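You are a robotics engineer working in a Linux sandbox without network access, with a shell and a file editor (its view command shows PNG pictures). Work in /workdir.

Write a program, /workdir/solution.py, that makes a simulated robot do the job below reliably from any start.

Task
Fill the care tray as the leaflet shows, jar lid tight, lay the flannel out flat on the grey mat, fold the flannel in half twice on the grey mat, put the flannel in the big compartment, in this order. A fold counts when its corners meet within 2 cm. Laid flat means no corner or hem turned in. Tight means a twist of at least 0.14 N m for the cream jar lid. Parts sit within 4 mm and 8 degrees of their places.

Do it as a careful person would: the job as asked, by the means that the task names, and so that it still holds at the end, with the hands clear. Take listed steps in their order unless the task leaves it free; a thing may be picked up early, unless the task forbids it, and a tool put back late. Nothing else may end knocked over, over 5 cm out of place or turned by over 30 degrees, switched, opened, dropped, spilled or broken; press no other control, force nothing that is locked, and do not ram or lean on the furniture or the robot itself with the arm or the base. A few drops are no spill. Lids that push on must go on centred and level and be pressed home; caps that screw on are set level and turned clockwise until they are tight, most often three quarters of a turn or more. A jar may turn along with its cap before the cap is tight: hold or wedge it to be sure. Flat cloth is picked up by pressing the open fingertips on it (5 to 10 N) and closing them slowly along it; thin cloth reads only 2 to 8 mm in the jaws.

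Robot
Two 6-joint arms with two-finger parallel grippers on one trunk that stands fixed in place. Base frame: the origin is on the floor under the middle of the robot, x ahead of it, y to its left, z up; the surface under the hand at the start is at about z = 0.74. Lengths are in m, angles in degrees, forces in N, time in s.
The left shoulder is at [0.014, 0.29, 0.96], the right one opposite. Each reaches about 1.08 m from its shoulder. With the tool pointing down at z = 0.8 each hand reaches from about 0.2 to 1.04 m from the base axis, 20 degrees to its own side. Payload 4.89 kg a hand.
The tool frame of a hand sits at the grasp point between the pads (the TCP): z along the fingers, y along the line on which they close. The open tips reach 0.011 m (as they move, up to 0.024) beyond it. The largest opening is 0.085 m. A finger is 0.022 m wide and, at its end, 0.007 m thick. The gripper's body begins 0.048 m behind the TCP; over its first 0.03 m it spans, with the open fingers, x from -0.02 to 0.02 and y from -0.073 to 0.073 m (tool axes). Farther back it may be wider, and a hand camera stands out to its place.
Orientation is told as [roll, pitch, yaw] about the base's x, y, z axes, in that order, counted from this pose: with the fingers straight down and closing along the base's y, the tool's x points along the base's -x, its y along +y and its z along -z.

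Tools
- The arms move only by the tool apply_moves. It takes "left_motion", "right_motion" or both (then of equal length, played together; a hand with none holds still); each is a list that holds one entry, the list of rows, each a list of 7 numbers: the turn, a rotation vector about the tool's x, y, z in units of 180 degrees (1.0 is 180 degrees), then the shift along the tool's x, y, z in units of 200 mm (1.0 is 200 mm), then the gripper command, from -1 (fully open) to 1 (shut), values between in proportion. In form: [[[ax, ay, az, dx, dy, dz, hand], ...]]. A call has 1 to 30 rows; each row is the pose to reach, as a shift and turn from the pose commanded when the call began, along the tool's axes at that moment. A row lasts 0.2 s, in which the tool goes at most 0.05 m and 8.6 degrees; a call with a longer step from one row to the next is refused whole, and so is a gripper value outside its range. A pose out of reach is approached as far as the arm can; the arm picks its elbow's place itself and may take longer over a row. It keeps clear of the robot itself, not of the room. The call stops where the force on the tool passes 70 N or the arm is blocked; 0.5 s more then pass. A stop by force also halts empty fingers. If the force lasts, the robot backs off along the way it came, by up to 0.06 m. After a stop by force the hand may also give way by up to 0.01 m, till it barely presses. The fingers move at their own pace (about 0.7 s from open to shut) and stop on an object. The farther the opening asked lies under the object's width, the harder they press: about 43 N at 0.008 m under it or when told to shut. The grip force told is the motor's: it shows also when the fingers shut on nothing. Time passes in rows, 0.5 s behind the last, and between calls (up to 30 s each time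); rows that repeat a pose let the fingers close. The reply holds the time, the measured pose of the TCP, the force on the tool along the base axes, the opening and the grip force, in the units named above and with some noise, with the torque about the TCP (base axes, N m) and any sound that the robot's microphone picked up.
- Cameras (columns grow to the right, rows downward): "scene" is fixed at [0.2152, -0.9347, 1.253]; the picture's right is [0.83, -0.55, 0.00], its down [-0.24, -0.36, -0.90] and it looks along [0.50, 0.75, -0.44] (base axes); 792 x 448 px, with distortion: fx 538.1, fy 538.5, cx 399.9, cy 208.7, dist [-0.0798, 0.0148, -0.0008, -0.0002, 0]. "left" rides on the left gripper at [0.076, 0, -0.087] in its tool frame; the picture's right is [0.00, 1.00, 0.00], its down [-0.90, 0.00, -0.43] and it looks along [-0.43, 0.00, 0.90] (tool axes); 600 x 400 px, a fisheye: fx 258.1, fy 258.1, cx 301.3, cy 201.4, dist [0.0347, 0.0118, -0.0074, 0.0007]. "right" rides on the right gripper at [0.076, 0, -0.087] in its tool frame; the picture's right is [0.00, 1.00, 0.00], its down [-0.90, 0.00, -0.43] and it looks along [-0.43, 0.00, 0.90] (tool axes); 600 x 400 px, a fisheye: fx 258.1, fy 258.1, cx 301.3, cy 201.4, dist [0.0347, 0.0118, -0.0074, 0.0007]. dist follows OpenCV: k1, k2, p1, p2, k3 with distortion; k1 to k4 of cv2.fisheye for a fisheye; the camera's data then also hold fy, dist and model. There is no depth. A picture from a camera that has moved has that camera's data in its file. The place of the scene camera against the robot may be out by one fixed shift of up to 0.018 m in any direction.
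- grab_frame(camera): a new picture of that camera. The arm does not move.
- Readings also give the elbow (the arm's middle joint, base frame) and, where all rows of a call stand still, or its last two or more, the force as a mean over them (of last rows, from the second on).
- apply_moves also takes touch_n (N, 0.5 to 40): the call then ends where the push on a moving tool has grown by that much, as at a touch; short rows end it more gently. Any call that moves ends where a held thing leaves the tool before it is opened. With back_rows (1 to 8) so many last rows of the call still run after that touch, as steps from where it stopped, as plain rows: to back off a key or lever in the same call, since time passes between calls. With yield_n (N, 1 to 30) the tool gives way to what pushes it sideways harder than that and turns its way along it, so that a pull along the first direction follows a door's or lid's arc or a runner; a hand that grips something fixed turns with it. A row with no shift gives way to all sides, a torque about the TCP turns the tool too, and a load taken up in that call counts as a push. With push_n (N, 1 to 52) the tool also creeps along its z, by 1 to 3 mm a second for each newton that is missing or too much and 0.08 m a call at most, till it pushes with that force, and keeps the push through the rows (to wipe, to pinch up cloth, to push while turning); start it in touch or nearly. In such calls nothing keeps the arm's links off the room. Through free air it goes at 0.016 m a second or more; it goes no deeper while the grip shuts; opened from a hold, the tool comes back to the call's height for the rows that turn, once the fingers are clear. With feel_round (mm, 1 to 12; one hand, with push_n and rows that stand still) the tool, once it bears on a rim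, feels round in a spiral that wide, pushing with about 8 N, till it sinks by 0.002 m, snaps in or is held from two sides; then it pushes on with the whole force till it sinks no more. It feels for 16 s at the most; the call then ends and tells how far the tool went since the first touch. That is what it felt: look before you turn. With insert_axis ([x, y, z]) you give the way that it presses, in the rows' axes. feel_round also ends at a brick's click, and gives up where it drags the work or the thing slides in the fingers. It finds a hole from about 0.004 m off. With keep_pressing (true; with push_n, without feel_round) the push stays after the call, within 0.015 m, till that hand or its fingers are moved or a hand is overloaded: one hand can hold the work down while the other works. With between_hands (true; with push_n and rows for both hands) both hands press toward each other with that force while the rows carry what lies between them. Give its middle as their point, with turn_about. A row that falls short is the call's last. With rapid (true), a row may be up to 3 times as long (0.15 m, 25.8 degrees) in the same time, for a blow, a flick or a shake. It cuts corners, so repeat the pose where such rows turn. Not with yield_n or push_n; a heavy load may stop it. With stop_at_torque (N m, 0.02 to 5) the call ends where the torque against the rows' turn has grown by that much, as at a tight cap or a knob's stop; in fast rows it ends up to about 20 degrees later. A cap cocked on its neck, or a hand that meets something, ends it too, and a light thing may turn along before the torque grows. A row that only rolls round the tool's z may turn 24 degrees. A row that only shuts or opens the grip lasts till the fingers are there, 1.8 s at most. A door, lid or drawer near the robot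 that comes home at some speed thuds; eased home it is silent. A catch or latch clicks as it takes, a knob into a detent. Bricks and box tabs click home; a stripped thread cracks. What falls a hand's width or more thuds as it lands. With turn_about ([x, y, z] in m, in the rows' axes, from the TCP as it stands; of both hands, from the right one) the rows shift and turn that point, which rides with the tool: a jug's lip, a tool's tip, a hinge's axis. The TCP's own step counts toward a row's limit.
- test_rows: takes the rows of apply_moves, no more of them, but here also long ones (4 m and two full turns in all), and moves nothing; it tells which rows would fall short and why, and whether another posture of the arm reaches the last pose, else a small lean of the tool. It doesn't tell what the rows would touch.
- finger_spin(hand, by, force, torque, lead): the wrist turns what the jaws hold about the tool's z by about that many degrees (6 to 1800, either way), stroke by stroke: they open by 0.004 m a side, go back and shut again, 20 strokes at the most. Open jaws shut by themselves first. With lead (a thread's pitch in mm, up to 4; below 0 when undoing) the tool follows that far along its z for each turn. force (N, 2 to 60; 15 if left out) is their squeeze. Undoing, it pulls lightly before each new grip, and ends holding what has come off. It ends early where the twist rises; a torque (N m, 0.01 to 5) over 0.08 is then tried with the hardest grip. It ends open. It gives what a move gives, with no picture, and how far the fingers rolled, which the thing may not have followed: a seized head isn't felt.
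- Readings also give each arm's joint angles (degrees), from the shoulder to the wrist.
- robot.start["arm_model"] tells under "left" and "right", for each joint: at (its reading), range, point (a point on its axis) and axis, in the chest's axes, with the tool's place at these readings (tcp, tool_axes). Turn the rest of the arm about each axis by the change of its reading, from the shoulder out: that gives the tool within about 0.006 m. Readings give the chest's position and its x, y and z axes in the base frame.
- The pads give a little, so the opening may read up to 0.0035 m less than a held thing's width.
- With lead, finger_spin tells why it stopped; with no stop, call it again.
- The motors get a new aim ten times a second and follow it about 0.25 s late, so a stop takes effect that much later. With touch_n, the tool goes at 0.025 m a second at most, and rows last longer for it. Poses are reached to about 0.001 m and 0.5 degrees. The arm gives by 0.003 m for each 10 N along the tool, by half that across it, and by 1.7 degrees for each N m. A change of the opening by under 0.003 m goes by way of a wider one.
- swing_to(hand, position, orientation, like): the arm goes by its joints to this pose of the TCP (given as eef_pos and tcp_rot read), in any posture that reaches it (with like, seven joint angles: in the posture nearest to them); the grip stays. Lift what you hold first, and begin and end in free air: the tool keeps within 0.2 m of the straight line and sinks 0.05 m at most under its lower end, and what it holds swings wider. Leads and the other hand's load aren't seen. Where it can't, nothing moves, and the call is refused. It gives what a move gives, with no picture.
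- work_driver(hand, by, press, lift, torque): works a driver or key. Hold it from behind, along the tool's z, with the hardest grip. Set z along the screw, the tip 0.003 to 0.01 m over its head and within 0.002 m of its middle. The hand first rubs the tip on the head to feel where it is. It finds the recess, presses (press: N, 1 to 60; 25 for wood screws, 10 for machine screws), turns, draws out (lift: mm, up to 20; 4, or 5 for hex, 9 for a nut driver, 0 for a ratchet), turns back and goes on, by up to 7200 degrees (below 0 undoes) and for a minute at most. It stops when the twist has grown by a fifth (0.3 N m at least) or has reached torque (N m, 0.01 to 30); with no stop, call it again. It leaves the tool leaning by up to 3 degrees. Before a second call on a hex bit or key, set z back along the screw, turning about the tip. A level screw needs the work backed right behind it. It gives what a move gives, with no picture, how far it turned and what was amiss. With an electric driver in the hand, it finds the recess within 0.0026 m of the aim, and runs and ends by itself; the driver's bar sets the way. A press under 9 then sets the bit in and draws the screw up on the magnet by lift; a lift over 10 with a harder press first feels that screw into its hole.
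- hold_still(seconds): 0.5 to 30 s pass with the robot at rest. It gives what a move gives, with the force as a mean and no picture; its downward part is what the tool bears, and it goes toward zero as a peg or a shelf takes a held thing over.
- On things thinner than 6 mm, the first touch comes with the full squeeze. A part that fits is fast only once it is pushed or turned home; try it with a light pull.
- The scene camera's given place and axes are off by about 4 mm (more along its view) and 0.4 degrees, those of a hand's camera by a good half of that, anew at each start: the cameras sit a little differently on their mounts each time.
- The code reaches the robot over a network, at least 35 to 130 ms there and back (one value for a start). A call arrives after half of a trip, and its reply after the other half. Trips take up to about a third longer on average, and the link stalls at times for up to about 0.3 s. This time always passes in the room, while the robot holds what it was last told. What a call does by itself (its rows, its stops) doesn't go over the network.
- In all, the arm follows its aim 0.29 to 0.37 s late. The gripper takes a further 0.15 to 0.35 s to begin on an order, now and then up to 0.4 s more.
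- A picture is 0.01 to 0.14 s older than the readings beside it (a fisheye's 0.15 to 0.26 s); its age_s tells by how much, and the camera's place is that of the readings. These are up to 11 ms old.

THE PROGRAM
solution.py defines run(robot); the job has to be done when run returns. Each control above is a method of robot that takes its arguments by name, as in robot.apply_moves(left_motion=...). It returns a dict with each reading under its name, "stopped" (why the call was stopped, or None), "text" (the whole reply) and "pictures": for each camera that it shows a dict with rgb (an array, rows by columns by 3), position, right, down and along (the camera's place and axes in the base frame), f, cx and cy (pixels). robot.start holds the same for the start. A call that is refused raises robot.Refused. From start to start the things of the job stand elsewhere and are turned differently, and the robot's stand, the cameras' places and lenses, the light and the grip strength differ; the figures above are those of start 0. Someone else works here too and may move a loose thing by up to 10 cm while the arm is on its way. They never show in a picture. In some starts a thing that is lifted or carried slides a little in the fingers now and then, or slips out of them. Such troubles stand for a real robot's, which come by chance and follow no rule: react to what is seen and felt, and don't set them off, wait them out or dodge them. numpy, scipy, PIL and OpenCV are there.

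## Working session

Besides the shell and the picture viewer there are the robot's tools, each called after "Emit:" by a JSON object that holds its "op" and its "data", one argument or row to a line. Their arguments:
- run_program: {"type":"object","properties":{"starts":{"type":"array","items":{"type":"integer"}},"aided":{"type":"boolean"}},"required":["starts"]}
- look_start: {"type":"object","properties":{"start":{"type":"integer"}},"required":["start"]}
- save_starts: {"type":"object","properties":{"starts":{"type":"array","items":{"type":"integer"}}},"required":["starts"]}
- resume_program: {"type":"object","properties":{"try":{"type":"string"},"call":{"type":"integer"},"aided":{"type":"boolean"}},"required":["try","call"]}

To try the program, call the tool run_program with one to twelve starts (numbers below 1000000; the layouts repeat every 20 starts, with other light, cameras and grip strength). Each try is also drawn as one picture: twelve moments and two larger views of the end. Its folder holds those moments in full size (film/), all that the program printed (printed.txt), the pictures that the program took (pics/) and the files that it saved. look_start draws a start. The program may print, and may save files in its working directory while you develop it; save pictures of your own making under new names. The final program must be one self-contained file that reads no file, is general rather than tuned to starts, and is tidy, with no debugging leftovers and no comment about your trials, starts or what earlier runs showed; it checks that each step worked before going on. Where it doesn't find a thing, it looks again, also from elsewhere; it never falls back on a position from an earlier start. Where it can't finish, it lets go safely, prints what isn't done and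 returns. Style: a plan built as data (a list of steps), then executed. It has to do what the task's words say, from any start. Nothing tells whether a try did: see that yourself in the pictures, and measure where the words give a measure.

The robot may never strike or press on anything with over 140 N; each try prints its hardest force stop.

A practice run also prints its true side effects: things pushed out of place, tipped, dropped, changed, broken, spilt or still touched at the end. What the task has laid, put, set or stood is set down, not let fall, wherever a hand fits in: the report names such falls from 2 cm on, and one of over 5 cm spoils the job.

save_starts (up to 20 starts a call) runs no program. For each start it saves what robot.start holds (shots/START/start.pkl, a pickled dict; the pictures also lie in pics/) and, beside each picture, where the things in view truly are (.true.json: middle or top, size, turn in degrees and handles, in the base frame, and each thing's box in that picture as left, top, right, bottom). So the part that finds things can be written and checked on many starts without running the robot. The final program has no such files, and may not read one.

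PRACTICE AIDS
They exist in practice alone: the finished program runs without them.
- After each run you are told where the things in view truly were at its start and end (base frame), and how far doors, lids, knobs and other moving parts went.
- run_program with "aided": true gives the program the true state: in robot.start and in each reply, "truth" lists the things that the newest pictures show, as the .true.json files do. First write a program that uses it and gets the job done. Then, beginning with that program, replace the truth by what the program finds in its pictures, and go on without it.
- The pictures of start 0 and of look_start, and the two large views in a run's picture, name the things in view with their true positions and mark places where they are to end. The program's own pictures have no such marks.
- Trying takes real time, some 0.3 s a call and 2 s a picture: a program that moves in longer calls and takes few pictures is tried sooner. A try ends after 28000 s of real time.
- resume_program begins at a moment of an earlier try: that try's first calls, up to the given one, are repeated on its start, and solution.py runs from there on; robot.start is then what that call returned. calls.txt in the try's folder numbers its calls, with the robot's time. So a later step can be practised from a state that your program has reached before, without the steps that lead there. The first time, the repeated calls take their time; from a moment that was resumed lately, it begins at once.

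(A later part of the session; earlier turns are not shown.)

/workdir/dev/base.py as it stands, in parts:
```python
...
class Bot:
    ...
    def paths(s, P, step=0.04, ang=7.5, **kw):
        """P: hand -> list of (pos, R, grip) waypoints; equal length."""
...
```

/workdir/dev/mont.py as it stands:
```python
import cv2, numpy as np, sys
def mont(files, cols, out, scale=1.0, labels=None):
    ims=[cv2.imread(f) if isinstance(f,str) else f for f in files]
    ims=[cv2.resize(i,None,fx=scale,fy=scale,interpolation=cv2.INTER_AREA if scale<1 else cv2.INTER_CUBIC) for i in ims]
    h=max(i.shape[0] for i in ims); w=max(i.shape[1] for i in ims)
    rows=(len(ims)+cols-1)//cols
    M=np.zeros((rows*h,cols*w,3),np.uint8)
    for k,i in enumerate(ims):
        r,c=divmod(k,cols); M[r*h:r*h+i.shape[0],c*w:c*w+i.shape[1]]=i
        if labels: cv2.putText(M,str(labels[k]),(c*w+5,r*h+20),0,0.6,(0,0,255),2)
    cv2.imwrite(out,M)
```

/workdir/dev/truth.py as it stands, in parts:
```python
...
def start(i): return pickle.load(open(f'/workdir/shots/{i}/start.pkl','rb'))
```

Emit:
{"op": "run_program", "data": {
  "starts": [1,4,6,16],
  "aided": true
}}

```text
start 1: the program ran to its end; ended at 90 s after 38 calls; force stops 0; side effects: none; picture: runs/005_start1/film.png
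truly, at the start (base frame, m): care tray middle [0.606, -0.196, 0.756], turned -88.0 degrees; black polish tin middle [0.585, -0.341, 0.751], turned -90.0 degrees; brown polish tin middle [0.746, -0.432, 0.751], turned 10.0 degrees; suede block middle [0.607, -0.442, 0.753], turned -165.0 degrees; horsehair brush middle [0.704, -0.35, 0.756], turned -16.0 degrees; shoe cream jar middle [0.825, -0.324, 0.762], turned 128.0 degrees; cream jar lid middle [0.521, -0.509, 0.747], turned -135.0 degrees; flannel middle [0.676, 0.332, 0.758], its own corners [[0.576, 0.344, 0.741], [0.675, 0.302, 0.741], [0.76, 0.264, 0.744], [0.683, 0.407, 0.741]], 25% lying open; grey mat top [0.678, 0.095, 0.742], turned -90.0 degrees; big compartment top [0.534, -0.199, 0.746], turned -88.0 degrees; heel trim middle [0.651, -0.603, 0.756], turned -90.0 degrees; heel block middle [0.567, -0.603, 0.754], turned -90.0 degrees; leaflet middle [0.947, 0.12, 0.873], turned -90.0 degrees; heel lift middle [0.735, -0.603, 0.752], turned -90.0 degrees
truly, at the end (base frame, m): care tray middle [0.606, -0.196, 0.756], turned -88.0 degrees; black polish tin middle [0.585, -0.341, 0.751], turned -90.0 degrees; brown polish tin middle [0.746, -0.432, 0.751], turned 10.0 degrees; suede block middle [0.607, -0.442, 0.753], turned -165.0 degrees; horsehair brush middle [0.704, -0.35, 0.756], turned -16.0 degrees; shoe cream jar middle [0.825, -0.324, 0.762], turned 128.0 degrees; cream jar lid middle [0.521, -0.509, 0.747], turned -135.0 degrees; flannel middle [0.683, 0.11, 0.746], its own corners [[0.778, 0.244, 0.743], [0.591, 0.234, 0.746], [0.544, -0.016, 0.743], [0.779, -0.022, 0.743]], 84% lying open; grey mat top [0.678, 0.095, 0.742], turned -90.0 degrees; big compartment top [0.534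, -0.199, 0.746], turned -88.0 degrees; leaflet middle [0.947, 0.12, 0.873], turned -90.0 degrees; heel block middle [0.567, -0.603, 0.754], turned -90.0 degrees; heel trim middle [0.651, -0.603, 0.756], turned -90.0 degrees; heel lift middle [0.735, -0.603, 0.752], turned -90.0 degrees; steel shank middle [0.618, -0.681, 0.772], turned -90.0 degrees; heel tip middle [0.819, -0.603, 0.758], turned -90.0 degrees
 much as was asked; the commanded pose now lies on the row's line, as far along as the tool got clk 59.9 dt 4.0 []
  mv {'left': ([0.7776, 0.2263, 0.7675], [0.2, -0.1, -88.6], [-2.1, 1.4, 6.0], 0.0024)} stop None clk 67.2 dt 25.2 []
  mv {'right': ([0.7797, -0.0115, 0.7666], [0.2, 0.5, 91.2], [0.0, 0.2, 0.6], 0.0341)} stop stopped in row 5 (right hand): the force on the tool changed by as much as was asked; the commanded pose now lies on the row's line, as far along as the tool got clk 68.7 dt 6.4 []
  mv {'right': ([0.7789, -0.0115, 0.7674], [0.3, 0.4, 91.3], [-5.6, 0.6, 6.8], 0.0021)} stop None clk 71.3 dt 10.4 []
  mv {'left': ([0.4774, 0.2189, 1.1199], [-0.1, -0.1, -90.2], [0.3, -0.2, 0.3], 0.0024), 'right': ([0.4766, -0.0076, 1.1151], [-0.1, 0.1, 89.8], [-1.0, 0.1, -0.3], 0.0021)} stop None clk 74.8 dt 13.1 []
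  mv {'left': ([0.479, 0.223, 1.12], [-0.2, -0.1, -90.2], [1.4, -0.4, -0.1], 0.0024), 'right': ([0.4785, -0.0132, 1.1203], [-0.1, 0.2, 89.7], [-0.3, 0.1, -0.1], 0.0021)} stop None clk 76.2 dt 5.6 []
tension 0.23726386426478316 0.25
  mv {'left': ([0.4772, 0.2265, 1.12], [-0.2, -0.1, -90.2], [-1.0, -0.7, -1.1], 0.0024), 'right': ([0.478, -0.0166, 1.1204], [-0.1, 0.1, 89.7], [0.5, -0.1, 0.1], 0.0021)} stop None clk 77.7 dt 4.9 []
tension 0.24326386426478316 0.3
  mv {'left': ([0.4789, 0.2295, 1.1197], [-0.2, -0.3, -90.2], [0.1, -4.5, -0.8], 0.0024), 'right': ([0.4782, -0.0186, 1.12], [-0.1, -0.1, 89.7], [0.2, 4.7, -0.1], 0.0021)} stop None clk 79.1 dt 4.5 []
tension 0.24926386426478317 4.6
  pic 5 scene dt 1.8
FL hang [[0.478, 0.251, 1.097], [0.476, 0.241, 0.905], [0.478, -0.012, 0.871], [0.479, -0.023, 1.095]] open 0.07 top 1.12 sides [0.274 0.192 0.255 0.224]
  mv {'left': ([0.7677, 0.23, 0.7721], [-0.4, -0.3, -90.2], [0.8, -5.3, -0.1], 0.0024), 'right': ([0.7685, -0.0186, 0.7722], [-0.1, -0.1, 89.7], [-0.3, 4.6, -0.9], 0.0021)} stop None clk 83.6 dt 18.0 []
  mv {'left': ([0.7727, 0.231, 0.8719], [0.1, -0.2, -90.2], [0.8, -0.5, -0.2], 0.039), 'right': ([0.7731, -0.0181, 0.8716], [-0.2, 0.2, 89.8], [-0.4, 0.2, 0.5], 0.0384)} stop None clk 86.6 dt 8.6 []
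  mv {'left': ([0.7084, 0.0936, 1.0003], [0.2, 0.0, 0.2], [-0.2, -0.7, -0.5], 0.0853), 'right': ([0.549, -0.356, 0.9983], [0.4, 0.0, -0.1], [-0.9, -0.1, -0.8], 0.0847)} stop None clk 90.0 dt 4.2 []
  pic 6 left dt 1.6
FL r3 [[0.778, 0.244, 0.743], [0.591, 0.234, 0.746], [0.544, -0.016, 0.743], [0.779, -0.022, 0.743]] open 0.84 top 0.764 sides [0.266 0.187 0.254 0.235]
pair cost 1.355868131839015

start 4: the program ran to its end; ended at 99 s after 40 calls; force stops 0; side effects: none; picture: runs/005_start4/film.png
truly, at the start (base frame, m): care tray middle [0.743, -0.176, 0.756], turned -90.0 degrees; black polish tin middle [0.415, -0.23, 0.751], turned -91.0 degrees; brown polish tin middle [0.913, -0.408, 0.751], turned -96.0 degrees; suede block middle [0.819, -0.429, 0.753], turned -97.0 degrees; horsehair brush middle [0.484, -0.439, 0.756], turned -147.0 degrees; shoe cream jar middle [0.661, -0.383, 0.762], turned 11.0 degrees; cream jar lid middle [0.861, -0.339, 0.747], turned -174.0 degrees; flannel middle [0.73, 0.397, 0.753], its own corners [[0.619, 0.367, 0.747], [0.734, 0.355, 0.741], [0.838, 0.38, 0.741], [0.737, 0.518, 0.741]], 30% lying open; grey mat top [0.728, 0.145, 0.742], turned -90.0 degrees; big compartment top [0.671, -0.177, 0.746], turned -90.0 degrees; heel block middle [0.617, -0.553, 0.754], turned -90.0 degrees; heel trim middle [0.701, -0.553, 0.756], turned -90.0 degrees; leaflet middle [0.99, 0.155, 0.873], turned -89.0 degrees; drying sachet middle [0.856, 0.575, 0.748], turned -90.0 degrees; heel lift middle [0.785, -0.553, 0.752], turned -90.0 degrees
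truly, at the end (base frame, m): care tray middle [0.743, -0.176, 0.756], turned -90.0 degrees; black polish tin middle [0.415, -0.23, 0.751], turned -91.0 degrees; brown polish tin middle [0.913, -0.408, 0.751], turned -96.0 degrees; suede block middle [0.819, -0.429, 0.753], turned -97.0 degrees; horsehair brush middle [0.484, -0.439, 0.756], turned -147.0 degrees; shoe cream jar middle [0.661, -0.383, 0.762], turned 11.0 degrees; cream jar lid middle [0.861, -0.339, 0.747], turned -174.0 degrees; flannel middle [0.706, 0.161, 0.744], its own corners [[0.575, 0.295, 0.745], [0.577, 0.036, 0.749], [0.82, 0.025, 0.748], [0.826, 0.29, 0.753]], 94% lying open; grey mat top [0.728, 0.145, 0.742], turned -90.0 degrees; big compartment top [0.671, -0.177, 0.746], turned -90.0 degrees; leaflet middle [0.99, 0.155, 0.873], turned -89.0 degrees; heel block middle [0.617, -0.553, 0.754], turned -90.0 degrees; heel trim middle [0.701, -0.553, 0.756], turned -90.0 degrees; steel shank middle [0.667, -0.631, 0.772], turned -90.0 degrees; heel lift middle [0.785, -0.553, 0.752], turned -90.0 degrees
.0376, 0.7808], [-0.1, 0.2, 115.5], [0.4, -0.8, 0.3], 0.0345)} stop None clk 68.5 dt 4.2 []
  mv {'left': ([0.5927, 0.1847, 0.7668], [0.0, -0.1, -64.6], [-1.2, -0.2, 1.1], 0.0342)} stop stopped in row 6 (left hand): the force on the tool changed by as much as was asked; the commanded pose now lies on the row's line, as far along as the tool got clk 70.3 dt 3.5 []
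  mv {'left': ([0.5938, 0.186, 0.7675], [0.3, -0.1, -64.6], [2.2, 0.3, 6.6], 0.0024)} stop None clk 77.2 dt 18.6 []
  mv {'right': ([0.6976, -0.0368, 0.7669], [-0.2, 0.1, 115.5], [-0.3, -0.4, 1.9], 0.0345)} stop stopped in row 6 (right hand): the force on the tool changed by as much as was asked; the commanded pose now lies on the row's line, as far along as the tool got clk 79.0 dt 6.3 []
  mv {'right': ([0.6988, -0.0363, 0.7673], [-0.5, 0.2, 115.4], [3.5, 3.1, 7.9], 0.002)} stop None clk 81.6 dt 8.3 []
  mv {'left': ([0.5281, 0.2729, 1.1194], [0.1, -0.3, -90.0], [-0.2, 0.3, -1.0], 0.0024), 'right': ([0.528, 0.0382, 1.1174], [0.2, 0.4, 90.3], [-0.6, 0.2, -0.3], 0.0015)} stop None clk 84.9 dt 14.7 []
  mv {'left': ([0.5279, 0.2774, 1.1193], [0.0, -0.3, -90.0], [0.3, -0.2, -0.1], 0.0024), 'right': ([0.5272, 0.0313, 1.1194], [0.2, 0.3, 90.3], [0.6, 0.2, -0.2], 0.0015)} stop None clk 87.2 dt 7.7 []
tension 0.2455887109980598 0.2
  mv {'left': ([0.5276, 0.2807, 1.1204], [0.0, -0.4, -90.0], [0.0, -2.2, 0.1], 0.0024), 'right': ([0.5284, 0.0298, 1.1205], [0.2, 0.2, 90.3], [0.2, 2.7, -0.8], 0.0015)} stop None clk 88.5 dt 4.0 []
tension 0.2515887109980598 2.45
  pic 5 scene dt 1.6
FL hang [[0.536, 0.291, 0.852], [0.523, 0.045, 0.854], [0.529, 0.026, 1.106], [0.527, 0.294, 1.096]] open 0.06 top 1.106 sides [0.244 0.246 0.253 0.268]
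  mv {'left': ([0.8185, 0.2804, 0.7711], [0.0, -0.1, -90.0], [0.1, -2.6, -0.5], 0.0024), 'right': ([0.8175, 0.0299, 0.7695], [0.2, 0.2, 90.3], [0.2, 3.2, 1.5], 0.0015)} stop None clk 93.1 dt 18.0 []
  mv {'left': ([0.8228, 0.2803, 0.8712], [0.1, -0.1, -90.0], [0.3, 0.0, 0.0], 0.0383), 'right': ([0.8224, 0.0286, 0.8699], [0.2, 0.2, 90.3], [-0.3, 0.0, 0.3], 0.0388)} stop None clk 95.2 dt 4.3 []
  mv {'left': ([0.7593, 0.1451, 1.0009], [0.4, 0.1, 0.1], [0.5, -0.9, 0.0], 0.0854), 'right': ([0.5493, -0.304, 0.9998], [0.0, 0.0, -0.4], [0.7, -0.4, -0.2], 0.0847)} stop None clk 98.6 dt 4.3 []
  pic 6 left dt 1.8
FL r3 [[0.575, 0.295, 0.745], [0.577, 0.036, 0.749], [0.82, 0.025, 0.748], [0.826, 0.29, 0.753]] open 0.94 top 0.763 sides [0.251 0.259 0.243 0.265]
pair cost 1.2139271845722408

start 6: the program ran to its end; ended at 108 s after 42 calls; force stops 0; side effects: none; picture: runs/005_start6/film.png
truly, at the start (base frame, m): care tray middle [0.648, -0.305, 0.756], turned -90.0 degrees; black polish tin middle [0.65, -0.553, 0.751], turned -160.0 degrees; brown polish tin middle [0.491, -0.607, 0.751], turned 75.0 degrees; suede block middle [0.509, -0.496, 0.753], turned 22.0 degrees; horsehair brush middle [0.621, -0.475, 0.756], turned 12.0 degrees; shoe cream jar middle [0.887, -0.401, 0.762], turned 19.0 degrees; cream jar lid middle [0.359, -0.337, 0.747], turned 45.0 degrees; flannel middle [0.586, 0.249, 0.756], its own corners [[0.46, 0.221, 0.741], [0.575, 0.203, 0.741], [0.696, 0.224, 0.741], [0.538, 0.331, 0.741]], 33% lying open; grey mat top [0.628, -0.005, 0.742], turned -90.0 degrees; big compartment top [0.576, -0.305, 0.746], turned -90.0 degrees; heel trim middle [0.601, -0.703, 0.756], turned -90.0 degrees; leaflet middle [0.897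, 0.02, 0.873], turned -90.0 degrees; heel lift middle [0.685, -0.703, 0.752], turned -90.0 degrees; heel block middle [0.517, -0.703, 0.754], turned -90.0 degrees; heel tip middle [0.769, -0.703, 0.758], turned -90.0 degrees; steel shank middle [0.568, -0.781, 0.772], turned -90.0 degrees
truly, at the end (base frame, m): care tray middle [0.658, -0.293, 0.756], turned -89.0 degrees; black polish tin middle [0.65, -0.553, 0.751], turned -160.0 degrees; brown polish tin middle [0.491, -0.607, 0.751], turned 75.0 degrees; suede block middle [0.509, -0.496, 0.753], turned 22.0 degrees; horsehair brush middle [0.621, -0.475, 0.756], turned 12.0 degrees; shoe cream jar middle [0.887, -0.401, 0.762], turned 19.0 degrees; cream jar lid middle [0.359, -0.337, 0.747], turned 45.0 degrees; flannel middle [0.659, 0.024, 0.746], its own corners [[0.6, 0.174, 0.752], [0.546, -0.081, 0.753], [0.687, -0.133, 0.745], [0.621, 0.121, 0.746]], 61% lying open; grey mat top [0.628, -0.005, 0.742], turned -90.0 degrees; big compartment top [0.586, -0.295, 0.746], turned -89.0 degrees; leaflet middle [0.899, 0.024, 0.873], turned -90.0 degrees; heel block middle [0.517, -0.703, 0.754], turned -90.0 degrees; heel trim middle [0.601, -0.703, 0.756], turned -90.0 degrees; heel lift middle [0.685, -0.703, 0.752], turned -90.0 degrees; steel shank middle [0.568, -0.781, 0.772], turned -90.0 degrees; heel tip middle [0.769, -0.703, 0.758], turned -90.0 degrees
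3.5 dt 14.1 []
  mv {'right': ([0.4924, 0.0936, 0.7673], [0.2, -0.1, 8.0], [0.6, -0.1, 0.8], 0.0342)} stop stopped in row 5 (right hand): the force on the tool changed by as much as was asked; the commanded pose now lies on the row's line, as far along as the tool got clk 85.1 dt 8.6 []
  mv {'right': ([0.4928, 0.0947, 0.7679], [0.3, -0.1, 8.1], [-0.6, 1.6, 7.4], 0.0025)} stop None clk 88.2 dt 16.1 []
  mv {'left': ([0.4308, 0.1092, 1.1193], [0.1, -0.1, -90.2], [0.2, 0.4, -0.5], 0.0022), 'right': ([0.4265, -0.0993, 1.1169], [0.2, 0.1, 89.7], [-0.2, 0.6, 0.1], 0.0025)} stop None clk 92.5 dt 24.5 []
  mv {'left': ([0.4269, 0.1173, 1.1199], [0.1, -0.1, -90.2], [0.4, -0.5, 0.1], 0.0022), 'right': ([0.428, -0.1062, 1.1203], [0.2, 0.0, 89.7], [-0.7, 0.3, -0.4], 0.0025)} stop None clk 93.8 dt 5.0 []
tension 0.2224263523960793 0.4
  mv {'left': ([0.4291, 0.1184, 1.1203], [0.1, -0.1, -90.2], [-1.1, -0.1, -0.8], 0.0022), 'right': ([0.4278, -0.1099, 1.1202], [0.2, 0.0, 89.7], [0.0, 0.5, 0.0], 0.0025)} stop None clk 95.0 dt 4.3 []
tension 0.2284263523960793 0.3
  mv {'left': ([0.4276, 0.1226, 1.1201], [0.1, -0.1, -90.2], [0.0, -0.2, -0.1], 0.0022), 'right': ([0.4287, -0.1132, 1.1201], [0.2, 0.0, 89.7], [0.0, 0.8, 0.4], 0.0025)} stop None clk 96.3 dt 4.0 []
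tension 0.2344263523960793 0.5
  mv {'left': ([0.4274, 0.1251, 1.1201], [0.1, -0.2, -90.2], [0.0, -1.5, 0.4], 0.0022), 'right': ([0.4276, -0.1153, 1.1201], [0.2, 0.0, 89.7], [-0.3, 1.0, 0.5], 0.0025)} stop None clk 97.6 dt 2.7 []
tension 0.2404263523960793 1.25
  pic 5 scene dt 2.3
FL hang [[0.453, 0.169, 0.982], [0.418, -0.076, 0.922], [0.421, -0.136, 1.062], [0.446, 0.116, 1.016]] open 0.11 top 1.113 sides [0.063 0.255 0.152 0.257]
  mv {'left': ([0.7164, 0.1259, 0.7704], [0.1, -0.2, -90.1], [-0.6, -1.7, 1.6], 0.0022), 'right': ([0.7198, -0.1153, 0.7707], [0.2, 0.0, 89.7], [-0.2, 1.6, 0.2], 0.0025)} stop None clk 102.1 dt 25.0 []
  mv {'left': ([0.7205, 0.1244, 0.8698], [0.1, -0.2, -90.1], [0.1, 0.2, -1.2], 0.0383), 'right': ([0.7244, -0.1148, 0.8724], [-0.1, 0.4, 89.7], [0.5, 0.2, 0.2], 0.0382)} stop None clk 104.1 dt 8.0 []
  mv {'left': ([0.6596, -0.0047, 1.0007], [0.2, 0.0, 0.0], [0.3, -0.8, 0.0], 0.0847), 'right': ([0.5514, -0.455, 0.9987], [0.4, 0.2, 0.2], [0.5, -0.5, 0.9], 0.0854)} stop None clk 107.4 dt 4.5 []
  pic 6 left dt 1.8
FL r3 [[0.6, 0.174, 0.752], [0.546, -0.081, 0.753], [0.687, -0.133, 0.745], [0.621, 0.121, 0.746]] open 0.61 top 0.766 sides [0.057 0.261 0.15  0.262]
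pair cost 1.306735090259885

start 16: the program ran to its end; ended at 92 s after 35 calls; force stops 0; side effects: none; picture: runs/005_start16/film.png
truly, at the start (base frame, m): care tray middle [0.764, -0.135, 0.756], turned 84.0 degrees; black polish tin middle [0.336, -0.198, 0.751], turned -124.0 degrees; brown polish tin middle [0.438, -0.337, 0.751], turned -111.0 degrees; suede block middle [0.744, -0.427, 0.753], turned 89.0 degrees; horsehair brush middle [0.548, -0.401, 0.756], turned -162.0 degrees; shoe cream jar middle [0.789, -0.296, 0.762], turned -113.0 degrees; cream jar lid middle [0.695, -0.333, 0.747], turned -158.0 degrees; flannel middle [0.585, 0.48, 0.758], its own corners [[0.491, 0.512, 0.742], [0.573, 0.441, 0.741], [0.653, 0.404, 0.744], [0.627, 0.55, 0.741]], 26% lying open; grey mat top [0.628, 0.195, 0.742], turned -90.0 degrees; big compartment top [0.836, -0.142, 0.746], turned 84.0 degrees; heel trim middle [0.601, -0.503, 0.756], turned -90.0 degrees; heel block middle [0.517, -0.503, 0.754], turned -90.0 degrees; heel lift middle [0.685, -0.503, 0.752], turned -90.0 degrees; heel tip middle [0.769, -0.503, 0.758], turned -90.0 degrees; steel shank middle [0.567, -0.581, 0.772], turned -90.0 degrees; cork filler middle [0.693, -0.581, 0.755], turned -90.0 degrees
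truly, at the end (base frame, m): care tray middle [0.764, -0.135, 0.756], turned 84.0 degrees; black polish tin middle [0.336, -0.198, 0.751], turned -124.0 degrees; brown polish tin middle [0.438, -0.337, 0.751], turned -111.0 degrees; suede block middle [0.744, -0.427, 0.753], turned 89.0 degrees; horsehair brush middle [0.548, -0.401, 0.756], turned -162.0 degrees; shoe cream jar middle [0.789, -0.296, 0.762], turned -113.0 degrees; cream jar lid middle [0.695, -0.333, 0.747], turned -158.0 degrees; flannel middle [0.674, 0.215, 0.748], its own corners [[0.749, 0.318, 0.743], [0.521, 0.265, 0.749], [0.66, 0.043, 0.743], [0.7, 0.16, 0.743]], 61% lying open; grey mat top [0.628, 0.195, 0.742], turned -90.0 degrees; big compartment top [0.836, -0.142, 0.746], turned 84.0 degrees; leaflet middle [0.897, 0.221, 0.873], turned -91.0 degrees; heel block middle [0.517, -0.503, 0.754], turned -90.0 degrees; heel trim middle [0.601, -0.503, 0.756], turned -90.0 degrees; heel lift middle [0.685, -0.503, 0.752], turned -90.0 degrees; steel shank middle [0.567, -0.581, 0.772], turned -90.0 degrees; heel tip middle [0.769, -0.503, 0.758], turned -90.0 degrees
, -90.2], [-0.4, -0.4, -0.4], 0.0036), 'right': ([0.4289, 0.1033, 1.1172], [0.2, -0.3, 89.9], [-0.5, 0.2, 0.1], 0.0071)} stop None clk 72.3 dt 19.0 []
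  mv {'left': ([0.4268, 0.3114, 1.1201], [0.2, 0.2, -90.2], [0.1, -0.9, 0.5], 0.0036), 'right': ([0.4281, 0.0982, 1.1192], [0.3, -0.2, 89.9], [0.1, 0.9, -0.1], 0.0071)} stop None clk 73.7 dt 5.3 []
tension 0.21368986371274004 0.9
  mv {'left': ([0.428, 0.3148, 1.1203], [0.2, 0.1, -90.2], [0.3, 0.2, 0.5], 0.0036), 'right': ([0.4279, 0.0949, 1.1199], [0.3, -0.2, 89.9], [-0.3, 0.7, -0.7], 0.0071)} stop None clk 75.1 dt 4.3 []
tension 0.21968986371274005 0.24999999999999997
  mv {'left': ([0.4283, 0.3179, 1.1202], [0.2, 0.1, -90.2], [0.5, -0.5, 0.5], 0.0036), 'right': ([0.4278, 0.0917, 1.12], [0.3, -0.2, 89.9], [-0.1, 0.6, 0.1], 0.0071)} stop None clk 76.5 dt 6.1 []
tension 0.22568986371274005 0.55
  mv {'left': ([0.4273, 0.3206, 1.1191], [0.2, 0.1, -90.2], [0.0, -0.5, -0.7], 0.0036), 'right': ([0.4275, 0.089, 1.1198], [0.3, -0.2, 89.9], [0.2, 0.7, 0.3], 0.0071)} stop None clk 78.0 dt 5.8 []
tension 0.23168986371274003 0.6
  mv {'left': ([0.4272, 0.3246, 1.1202], [0.2, 0.1, -90.2], [-0.4, -1.4, -0.3], 0.0036), 'right': ([0.4284, 0.0862, 1.1198], [0.3, -0.2, 89.9], [-0.6, 0.5, 0.3], 0.0071)} stop None clk 79.4 dt 5.0 []
tension 0.23768986371274003 0.95
  mv {'left': ([0.4287, 0.3266, 1.1201], [0.2, 0.0, -90.2], [0.5, -3.0, 1.0], 0.0036), 'right': ([0.4281, 0.084, 1.1206], [0.3, -0.2, 89.9], [0.2, 3.2, 0.0], 0.0071)} stop None clk 80.8 dt 5.2 []
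tension 0.24368986371274004 3.1
  pic 4 scene dt 2.7
FL hang [[0.438, 0.303, 1.118], [0.42, 0.259, 0.903], [0.448, 0.047, 1.037], [0.452, 0.16, 1.078]] open 0.12 top 1.121 sides [0.149 0.22  0.252 0.12 ]
  mv {'left': ([0.7169, 0.3242, 0.7703], [-0.1, 0.1, -90.2], [-2.8, -1.6, 6.1], 0.0036), 'right': ([0.7192, 0.0847, 0.7718], [0.4, -0.2, 89.9], [0.9, 1.6, 0.3], 0.0071)} stop None clk 85.3 dt 23.9 []
  mv {'left': ([0.7206, 0.3253, 0.87], [0.0, 0.1, -90.3], [0.1, 0.0, 0.0], 0.0388), 'right': ([0.7214, 0.0853, 0.8712], [0.2, -0.2, 89.9], [0.7, 0.7, 0.1], 0.0381)} stop None clk 88.4 dt 13.1 []
  mv {'left': ([0.6602, 0.1952, 1.0005], [0.1, 0.0, 0.2], [-0.4, -0.3, -0.2], 0.0852), 'right': ([0.551, -0.2562, 1.0], [0.1, -0.3, 0.1], [0.0, -1.0, 1.2], 0.0847)} stop None clk 91.9 dt 4.9 []
  pic 5 left dt 1.6
FL r3 [[0.749, 0.318, 0.743], [0.521, 0.265, 0.749], [0.66, 0.043, 0.743], [0.7, 0.16, 0.743]] open 0.61 top 0.77 sides [0.165 0.234 0.262 0.124]
pair cost 2.044343146449166
```

```bash
cd /workdir; ls -l --time-style=full-iso runs/005_*/c0.png runs/005_*/c3.png | cut -c30-; python3 -c "
import sys,glob; sys.path.insert(0,'dev')
from mont import *
mont([f'runs/005_start{s}/c{k}.png' for s in (1,4,6,16) for k in range(4)],4,'view/b.png',0.85)
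"
```

```text
34 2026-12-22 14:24:56.447943340 +0000 runs/005_start1/c0.png
23 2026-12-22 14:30:07.575956463 +0000 runs/005_start1/c3.png
21 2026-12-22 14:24:54.959943277 +0000 runs/005_start16/c0.png
52 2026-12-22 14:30:30.687957438 +0000 runs/005_start16/c3.png
68 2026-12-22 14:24:55.411943296 +0000 runs/005_start4/c0.png
51 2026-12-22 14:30:20.091956991 +0000 runs/005_start4/c3.png
57 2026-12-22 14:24:53.967943235 +0000 runs/005_start6/c0.png
36 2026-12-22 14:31:27.975959854 +0000 runs/005_start6/c3.png
```

View /workdir/view/b.png

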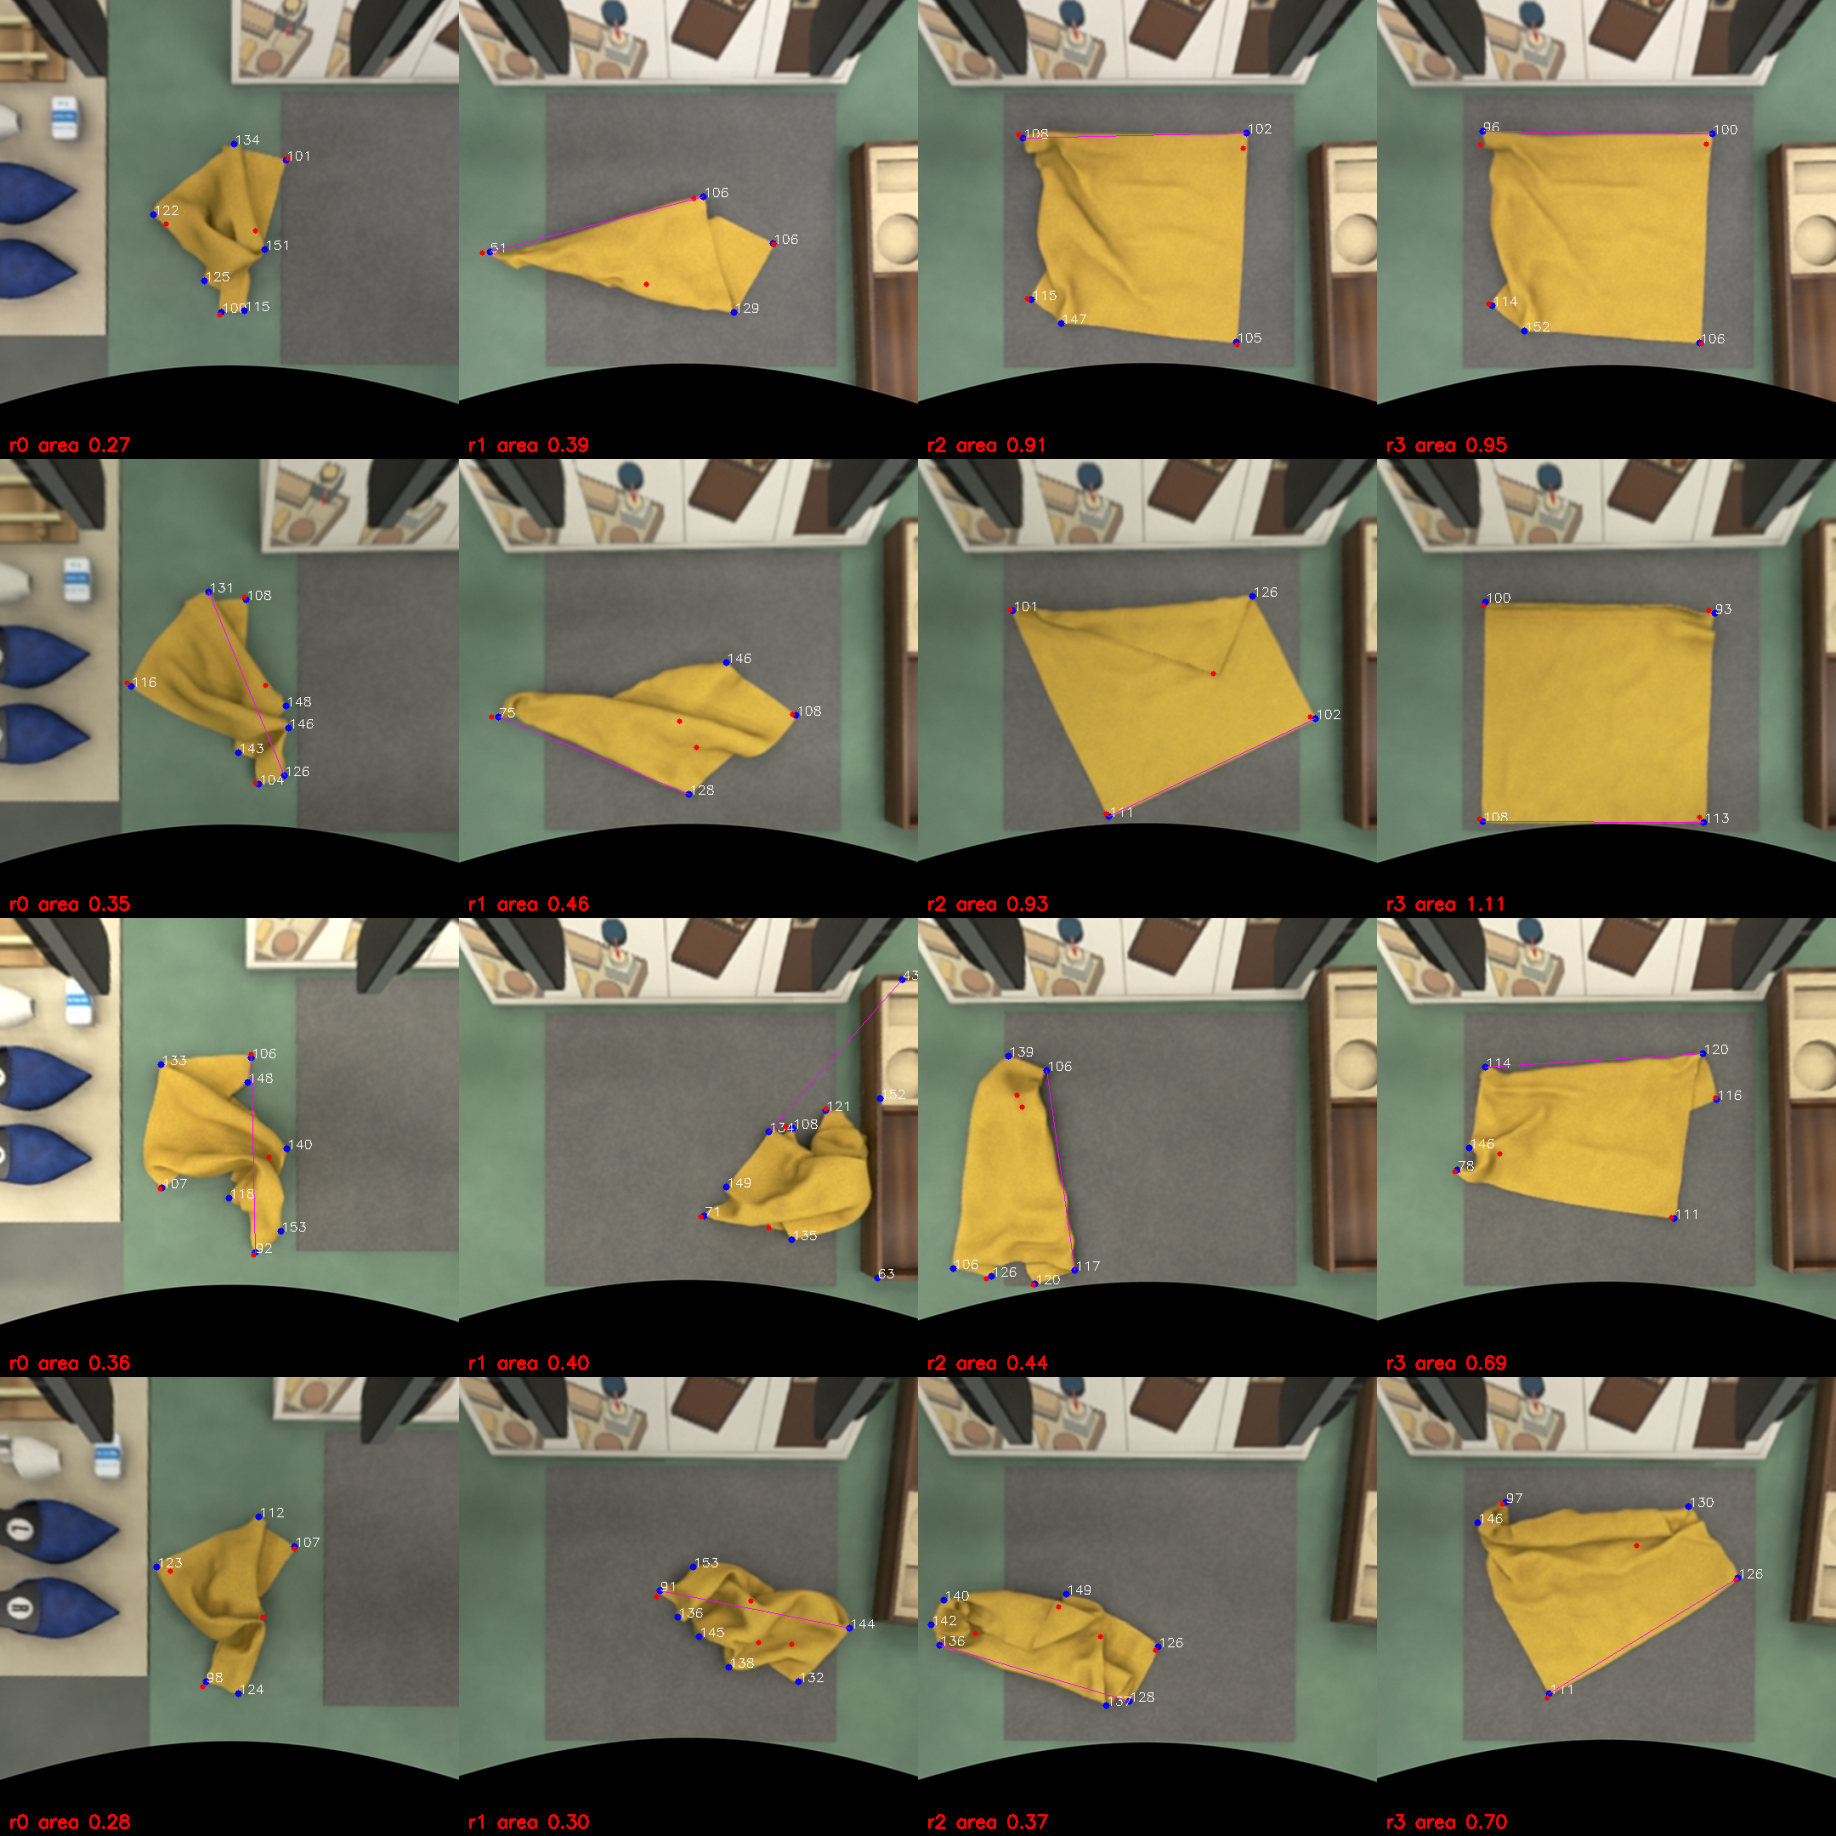

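View /workdir/view/a.png

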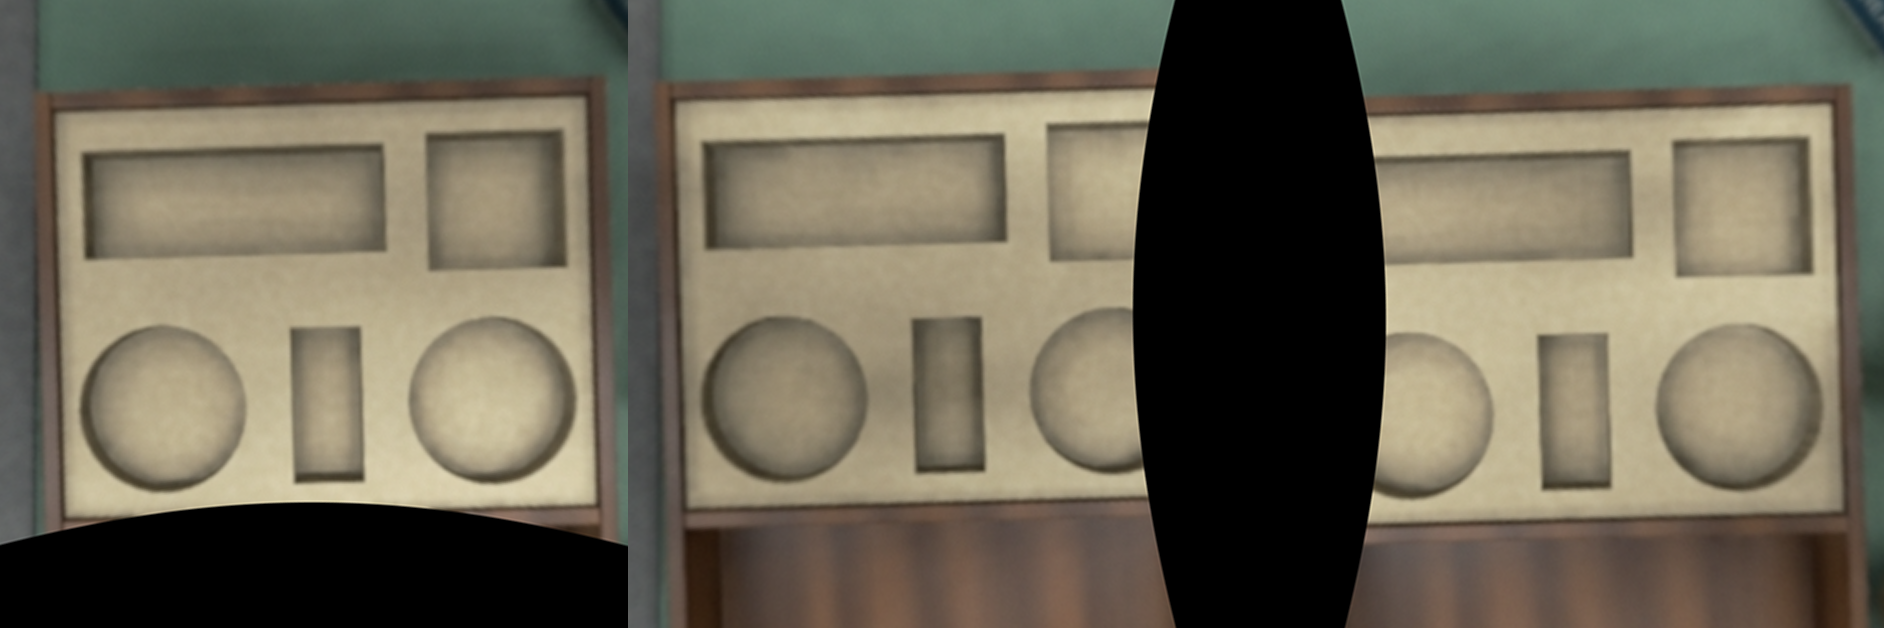

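```bash
cd /workdir; for s in 6 16 4; do echo == $s; sed -e 's/the force on the tool changed.*got//' runs/005_start$s/printed.txt | sed -n 3,13p | cut -c1-260; done
```

```text
== 6
FL r0 [[0.46, 0.221, 0.741], [0.575, 0.203, 0.741], [0.696, 0.224, 0.741], [0.538, 0.331, 0.741]] open 0.33 top 0.801 sides [0.135 0.116 0.123 0.191]
pair cost 7.585233574022059
  mv {'left': ([0.4781, 0.215, 0.7805], [0.1, 0.0, -22.4], [0.1, 0.4, 0.5], 0.0336)} stop None clk 4.6 dt 2.2 []
  mv {'left': ([0.4797, 0.2137, 0.7634], [0.1, -0.1, -22.4], [0.5, -0.3, 0.7], 0.034)} stop stopped in row 6 (left hand):  clk 6.4 dt 4.7 []
  mv {'left': ([0.479, 0.213, 0.7639], [0.0, 0.0, -22.4], [-1.3, -0.5, 6.7], 0.0024)} stop None clk 18.2 dt 41.5 []
  mv {'left': ([0.5954, -0.1177, 1.1535], [0.2, 0.2, -88.6], [1.1, 0.1, 0.8], 0.0024)} stop None clk 22.1 dt 19.0 []
  mv {'left': ([0.5951, -0.1186, 1.1498], [0.3, 0.1, -88.5], [0.3, -0.3, 0.3], 0.0024)} stop None clk 23.0 dt 4.0 []
  mv {'left': ([0.5949, 0.2246, 0.8803], [0.2, 0.0, -88.5], [-0.6, -0.9, 0.0], 0.0344)} stop None clk 26.9 dt 10.2 []
  mv {'left': ([0.6617, -0.002, 0.999], [0.1, 0.0, 0.0], [0.5, 0.7, -0.3], 0.0855), 'right': ([0.549, -0.4539, 1.0012], [0.0, 0.0, 0.0], [0.2, 0.0, 0.0], 0.0852)} stop None clk 30.2 dt 4.0 []
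  pic 2 left dt 1.9
FL r1 [[0.547, -0.019, 0.743], [0.534, -0.099, 0.743], [0.674, -0.166, 0.743], [0.653, -0.119, 0.747]] open 0.24 top 0.813 sides [0.146 0.081 0.155 0.052]
== 16
FL r0 [[0.491, 0.512, 0.742], [0.573, 0.441, 0.741], [0.653, 0.404, 0.744], [0.627, 0.55, 0.741]] open 0.26 top 0.796 sides [0.141 0.108 0.088 0.148]
  mv {'left': ([0.5029, 0.497, 0.7818], [-0.2, -0.2, -62.7], [0.3, 0.0, 0.5], 0.0343)} stop None clk 6.5 dt 3.4 []
  mv {'left': ([0.5046, 0.4944, 0.766], [0.0, -0.2, -62.7], [0.7, 0.1, 2.5], 0.0343)} stop stopped in row 6 (left hand):  clk 8.4 dt 6.2 []
  mv {'left': ([0.5053, 0.4941, 0.7669], [0.1, 0.1, -62.6], [1.2, 1.6, 8.5], 0.0039)} stop None clk 10.8 dt 10.9 []
  mv {'left': ([0.5841, 0.1207, 1.1359], [0.0, -0.1, -86.8], [0.1, 0.5, 0.2], 0.0039)} stop None clk 15.0 dt 22.6 []
  mv {'left': ([0.5841, 0.1206, 1.1358], [0.0, -0.1, -87.3], [-0.2, 0.6, 0.0], 0.0039)} stop None clk 16.0 dt 4.5 []
  mv {'left': ([0.5959, 0.4259, 0.8784], [0.0, -0.2, -87.3], [-0.6, -0.2, 0.0], 0.034)} stop None clk 19.6 dt 6.3 []
  mv {'left': ([0.662, 0.1964, 1.0002], [0.3, -0.1, 0.2], [0.0, -0.3, -0.1], 0.0845), 'right': ([0.5507, -0.2566, 0.9996], [0.0, 0.0, 0.0], [-0.4, 0.1, -0.3], 0.0852)} stop None clk 23.8 dt 4.7 []
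  pic 2 left dt 2.4
FL r1 [[0.64, 0.233, 0.743], [0.635, 0.122, 0.745], [0.584, 0.074, 0.743], [0.586, 0.113, 0.743]] open 0.26 top 0.808 sides [0.132 0.111 0.07  0.039]
pair cost 11.387146597837635
== 4
FL r0 [[0.619, 0.367, 0.747], [0.734, 0.355, 0.741], [0.838, 0.38, 0.741], [0.737, 0.518, 0.741]] open 0.3 top 0.784 sides [0.192 0.116 0.107 0.171]
pair cost 8.579976953447378
  mv {'left': ([0.6316, 0.3543, 0.7797], [-0.2, 0.0, -32.4], [-0.4, 0.0, -0.3], 0.0339)} stop None clk 4.3 dt 3.0 []
  mv {'left': ([0.6323, 0.3545, 0.7652], [0.0, -0.1, -32.4], [-1.1, -0.6, 1.8], 0.0339)} stop stopped in row 5 (left hand):  clk 6.0 dt 4.8 []
  mv {'left': ([0.6323, 0.3547, 0.766], [0.2, -0.2, -32.7], [0.0, -1.5, 7.3], 0.0022)} stop None clk 8.6 dt 11.4 []
  mv {'left': ([0.6984, 0.0262, 1.157], [-0.3, 0.0, -89.9], [0.2, 0.2, 0.1], 0.0022)} stop None clk 12.4 dt 18.7 []
  mv {'left': ([0.7001, 0.3642, 0.7722], [-0.3, -0.1, -89.8], [-0.2, -0.4, 0.1], 0.0022)} stop None clk 17.0 dt 20.5 []
  mv {'left': ([0.6975, 0.3764, 0.8786], [-0.2, -0.1, -89.8], [0.1, -0.2, -0.3], 0.0342)} stop None clk 19.1 dt 6.3 []
  mv {'left': ([0.7575, 0.1431, 1.0005], [0.1, -0.2, -0.1], [-0.2, -0.3, 0.0], 0.0851), 'right': ([0.5494, -0.3048, 0.9998], [0.0, 0.0, 0.0], [-1.2, -0.1, 0.3], 0.0853)} stop None clk 22.6 dt 5.4 []
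  pic 2 left dt 1.8
FL r1 [[0.695, 0.377, 0.741], [0.69, 0.156, 0.743], [0.698, 0.023, 0.743], [0.659, 0.136, 0.743]] open 0.4 top 0.77 sides [0.244 0.221 0.133 0.12 ]
```

```bash
cd /workdir; head -9 runs/005_start16/calls.txt; cat > dev/t4.py <<'E'
def run(robot):
    b = Bot(robot)
    print(robot.start['text'].replace('\n', ' | '))
    x = 0.598; mat = [0.628, 0.195]
    rep = b.paths({'left': [([x, mat[1] - 0.12, 1.11], None, None), ([x, mat[1] + 0.17, 0.80], None, None)]}, step=0.03)
    print(rep['text'].replace('\n', ' | '))
E
cat dev/base.py dev/t4.py > solution.py
```

```text
1 3.3 s apply_moves
2 3.4 s grab_frame
3 6.5 s apply_moves
4 8.4 s apply_moves
5 10.8 s apply_moves
6 15.0 s apply_moves
7 16.0 s apply_moves
8 19.6 s apply_moves
9 23.8 s apply_moves
```

Emit:
{"op": "resume_program", "data": {
  "try": "005_start16",
  "call": 6
}}

```text
start 16: the program ran to its end; ended at 16 s after 1 calls; force stops 0; side effects: ct cloth is still touched; picture: runs/006_start16/film.png
truly, at the start (base frame, m): care tray middle [0.764, -0.135, 0.756], turned 84.0 degrees; black polish tin middle [0.336, -0.198, 0.751], turned -124.0 degrees; brown polish tin middle [0.438, -0.337, 0.751], turned -111.0 degrees; suede block middle [0.744, -0.427, 0.753], turned 89.0 degrees; horsehair brush middle [0.548, -0.401, 0.756], turned -162.0 degrees; shoe cream jar middle [0.789, -0.296, 0.762], turned -113.0 degrees; cream jar lid middle [0.695, -0.333, 0.747], turned -158.0 degrees; flannel middle [0.585, 0.48, 0.758], its own corners [[0.491, 0.512, 0.742], [0.573, 0.441, 0.741], [0.653, 0.404, 0.744], [0.627, 0.55, 0.741]], 26% lying open; grey mat top [0.628, 0.195, 0.742], turned -90.0 degrees; big compartment top [0.836, -0.142, 0.746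], turned 84.0 degrees; heel trim middle [0.601, -0.503, 0.756], turned -90.0 degrees; heel block middle [0.517, -0.503, 0.754], turned -90.0 degrees; heel lift middle [0.685, -0.503, 0.752], turned -90.0 degrees; heel tip middle [0.769, -0.503, 0.758], turned -90.0 degrees; steel shank middle [0.567, -0.581, 0.772], turned -90.0 degrees; cork filler middle [0.693, -0.581, 0.755], turned -90.0 degrees
truly, at the end (base frame, m): care tray middle [0.764, -0.135, 0.756], turned 84.0 degrees; black polish tin middle [0.336, -0.198, 0.751], turned -124.0 degrees; brown polish tin middle [0.438, -0.337, 0.751], turned -111.0 degrees; suede block middle [0.744, -0.427, 0.753], turned 89.0 degrees; horsehair brush middle [0.548, -0.401, 0.756], turned -162.0 degrees; shoe cream jar middle [0.789, -0.296, 0.762], turned -113.0 degrees; cream jar lid middle [0.695, -0.333, 0.747], turned -158.0 degrees; flannel middle [0.592, 0.095, 0.997], its own corners [[0.582, 0.141, 1.123], [0.616, 0.127, 1.0], [0.576, 0.08, 0.827], [0.595, 0.098, 0.913]], 11% lying open; grey mat top [0.628, 0.195, 0.742], turned -90.0 degrees; big compartment top [0.836, -0.142, 0.746], turned 84.0 degrees; leaflet middle [0.897, 0.221, 0.873], turned -91.0 degrees
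clock: 15.0 | left_eef_pos: [0.5844, 0.1206, 1.1359] | left_tcp_rot: [0.0, -0.1, -86.8] | left_force: [0.2, -0.8, -0.6] | left_moment: [-0.01, 0.01, 0.05] | left_width: 0.004 | left_finger_force: 26.6 | left_joint angles: [16.8, 13.1, 0.0, 76.3, 89.5, 89.9, -70.0] | left_elbow: [0.1495, 0.3869, 1.3748] | left hand out of reach, approached as far as the arm can: row 16 (row 16: the arm would meet the other arm; short by 0.013 m and 1.0 degrees) | right_eef_pos: [0.5515, 0.0291, 1.0006] | right_tcp_rot: [0.0, 0.0, 0.0] | right_force: [-0.4, -0.7, 0.1] | right_moment: [0.02, 0.01, 0.0] | right_width: 0.0852 | right_finger_force: 0.0 | right_joint angles: [30.8, 24.2, 0.0, 81.3, 105.5, 90.0, 30.8] | right_elbow: [0.2052, -0.3262, 1.3469] | left joints allow a turn about the tool's z of: [80.0, -40.0] | chest position: [0.0, -0.0001, 0.9599] | chest axes: [[1.0, -0.0001, 0.0], [0.0001, 1.0, -0.0001], [0.0, 0.0001, 1.0]]
  mv {'left': ([0.5844, 0.1205, 1.1358], [0.0, -0.1, -87.3], [0.6, 0.1, 0.2], 0.004)} stop None clk 16.0 dt 4.0 []
clock: 16.0 | left_eef_pos: [0.5844, 0.1205, 1.1358] | left_tcp_rot: [0.0, -0.1, -87.3] | left_force: [0.6, 0.1, 0.2] | left_moment: [0.02, -0.01, 0.05] | left_width: 0.004 | left_finger_force: 26.3 | left_joint angles: [16.9, 13.1, 0.0, 76.3, 89.4, 89.9, -70.4] | left_elbow: [0.1495, 0.3869, 1.3748] | left hand out of reach, approached as far as the arm can: row 1 (row 1: the arm would meet the other arm; short by 0.028 m and 0.0 degrees) | right_eef_pos: [0.5515, 0.0294, 1.0006] | right_tcp_rot: [0.0, 0.0, 0.0] | right_force: [0.4, 0.2, 0.5] | right_moment: [0.01, -0.01, -0.02] | right_width: 0.0852 | right_finger_force: 0.0 | right_joint angles: [30.8, 24.2, 0.0, 81.3, 105.5, 90.0, 30.8] | right_elbow: [0.2052, -0.3262, 1.3469] | left joints allow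 a turn about the tool's z of: [80.0, -40.0] | chest position: [0.0, -0.0001, 0.9599] | chest axes: [[1.0, 0.0, 0.0], [0.0, 1.0, 0.0], [0.0, 0.0, 1.0]]
```

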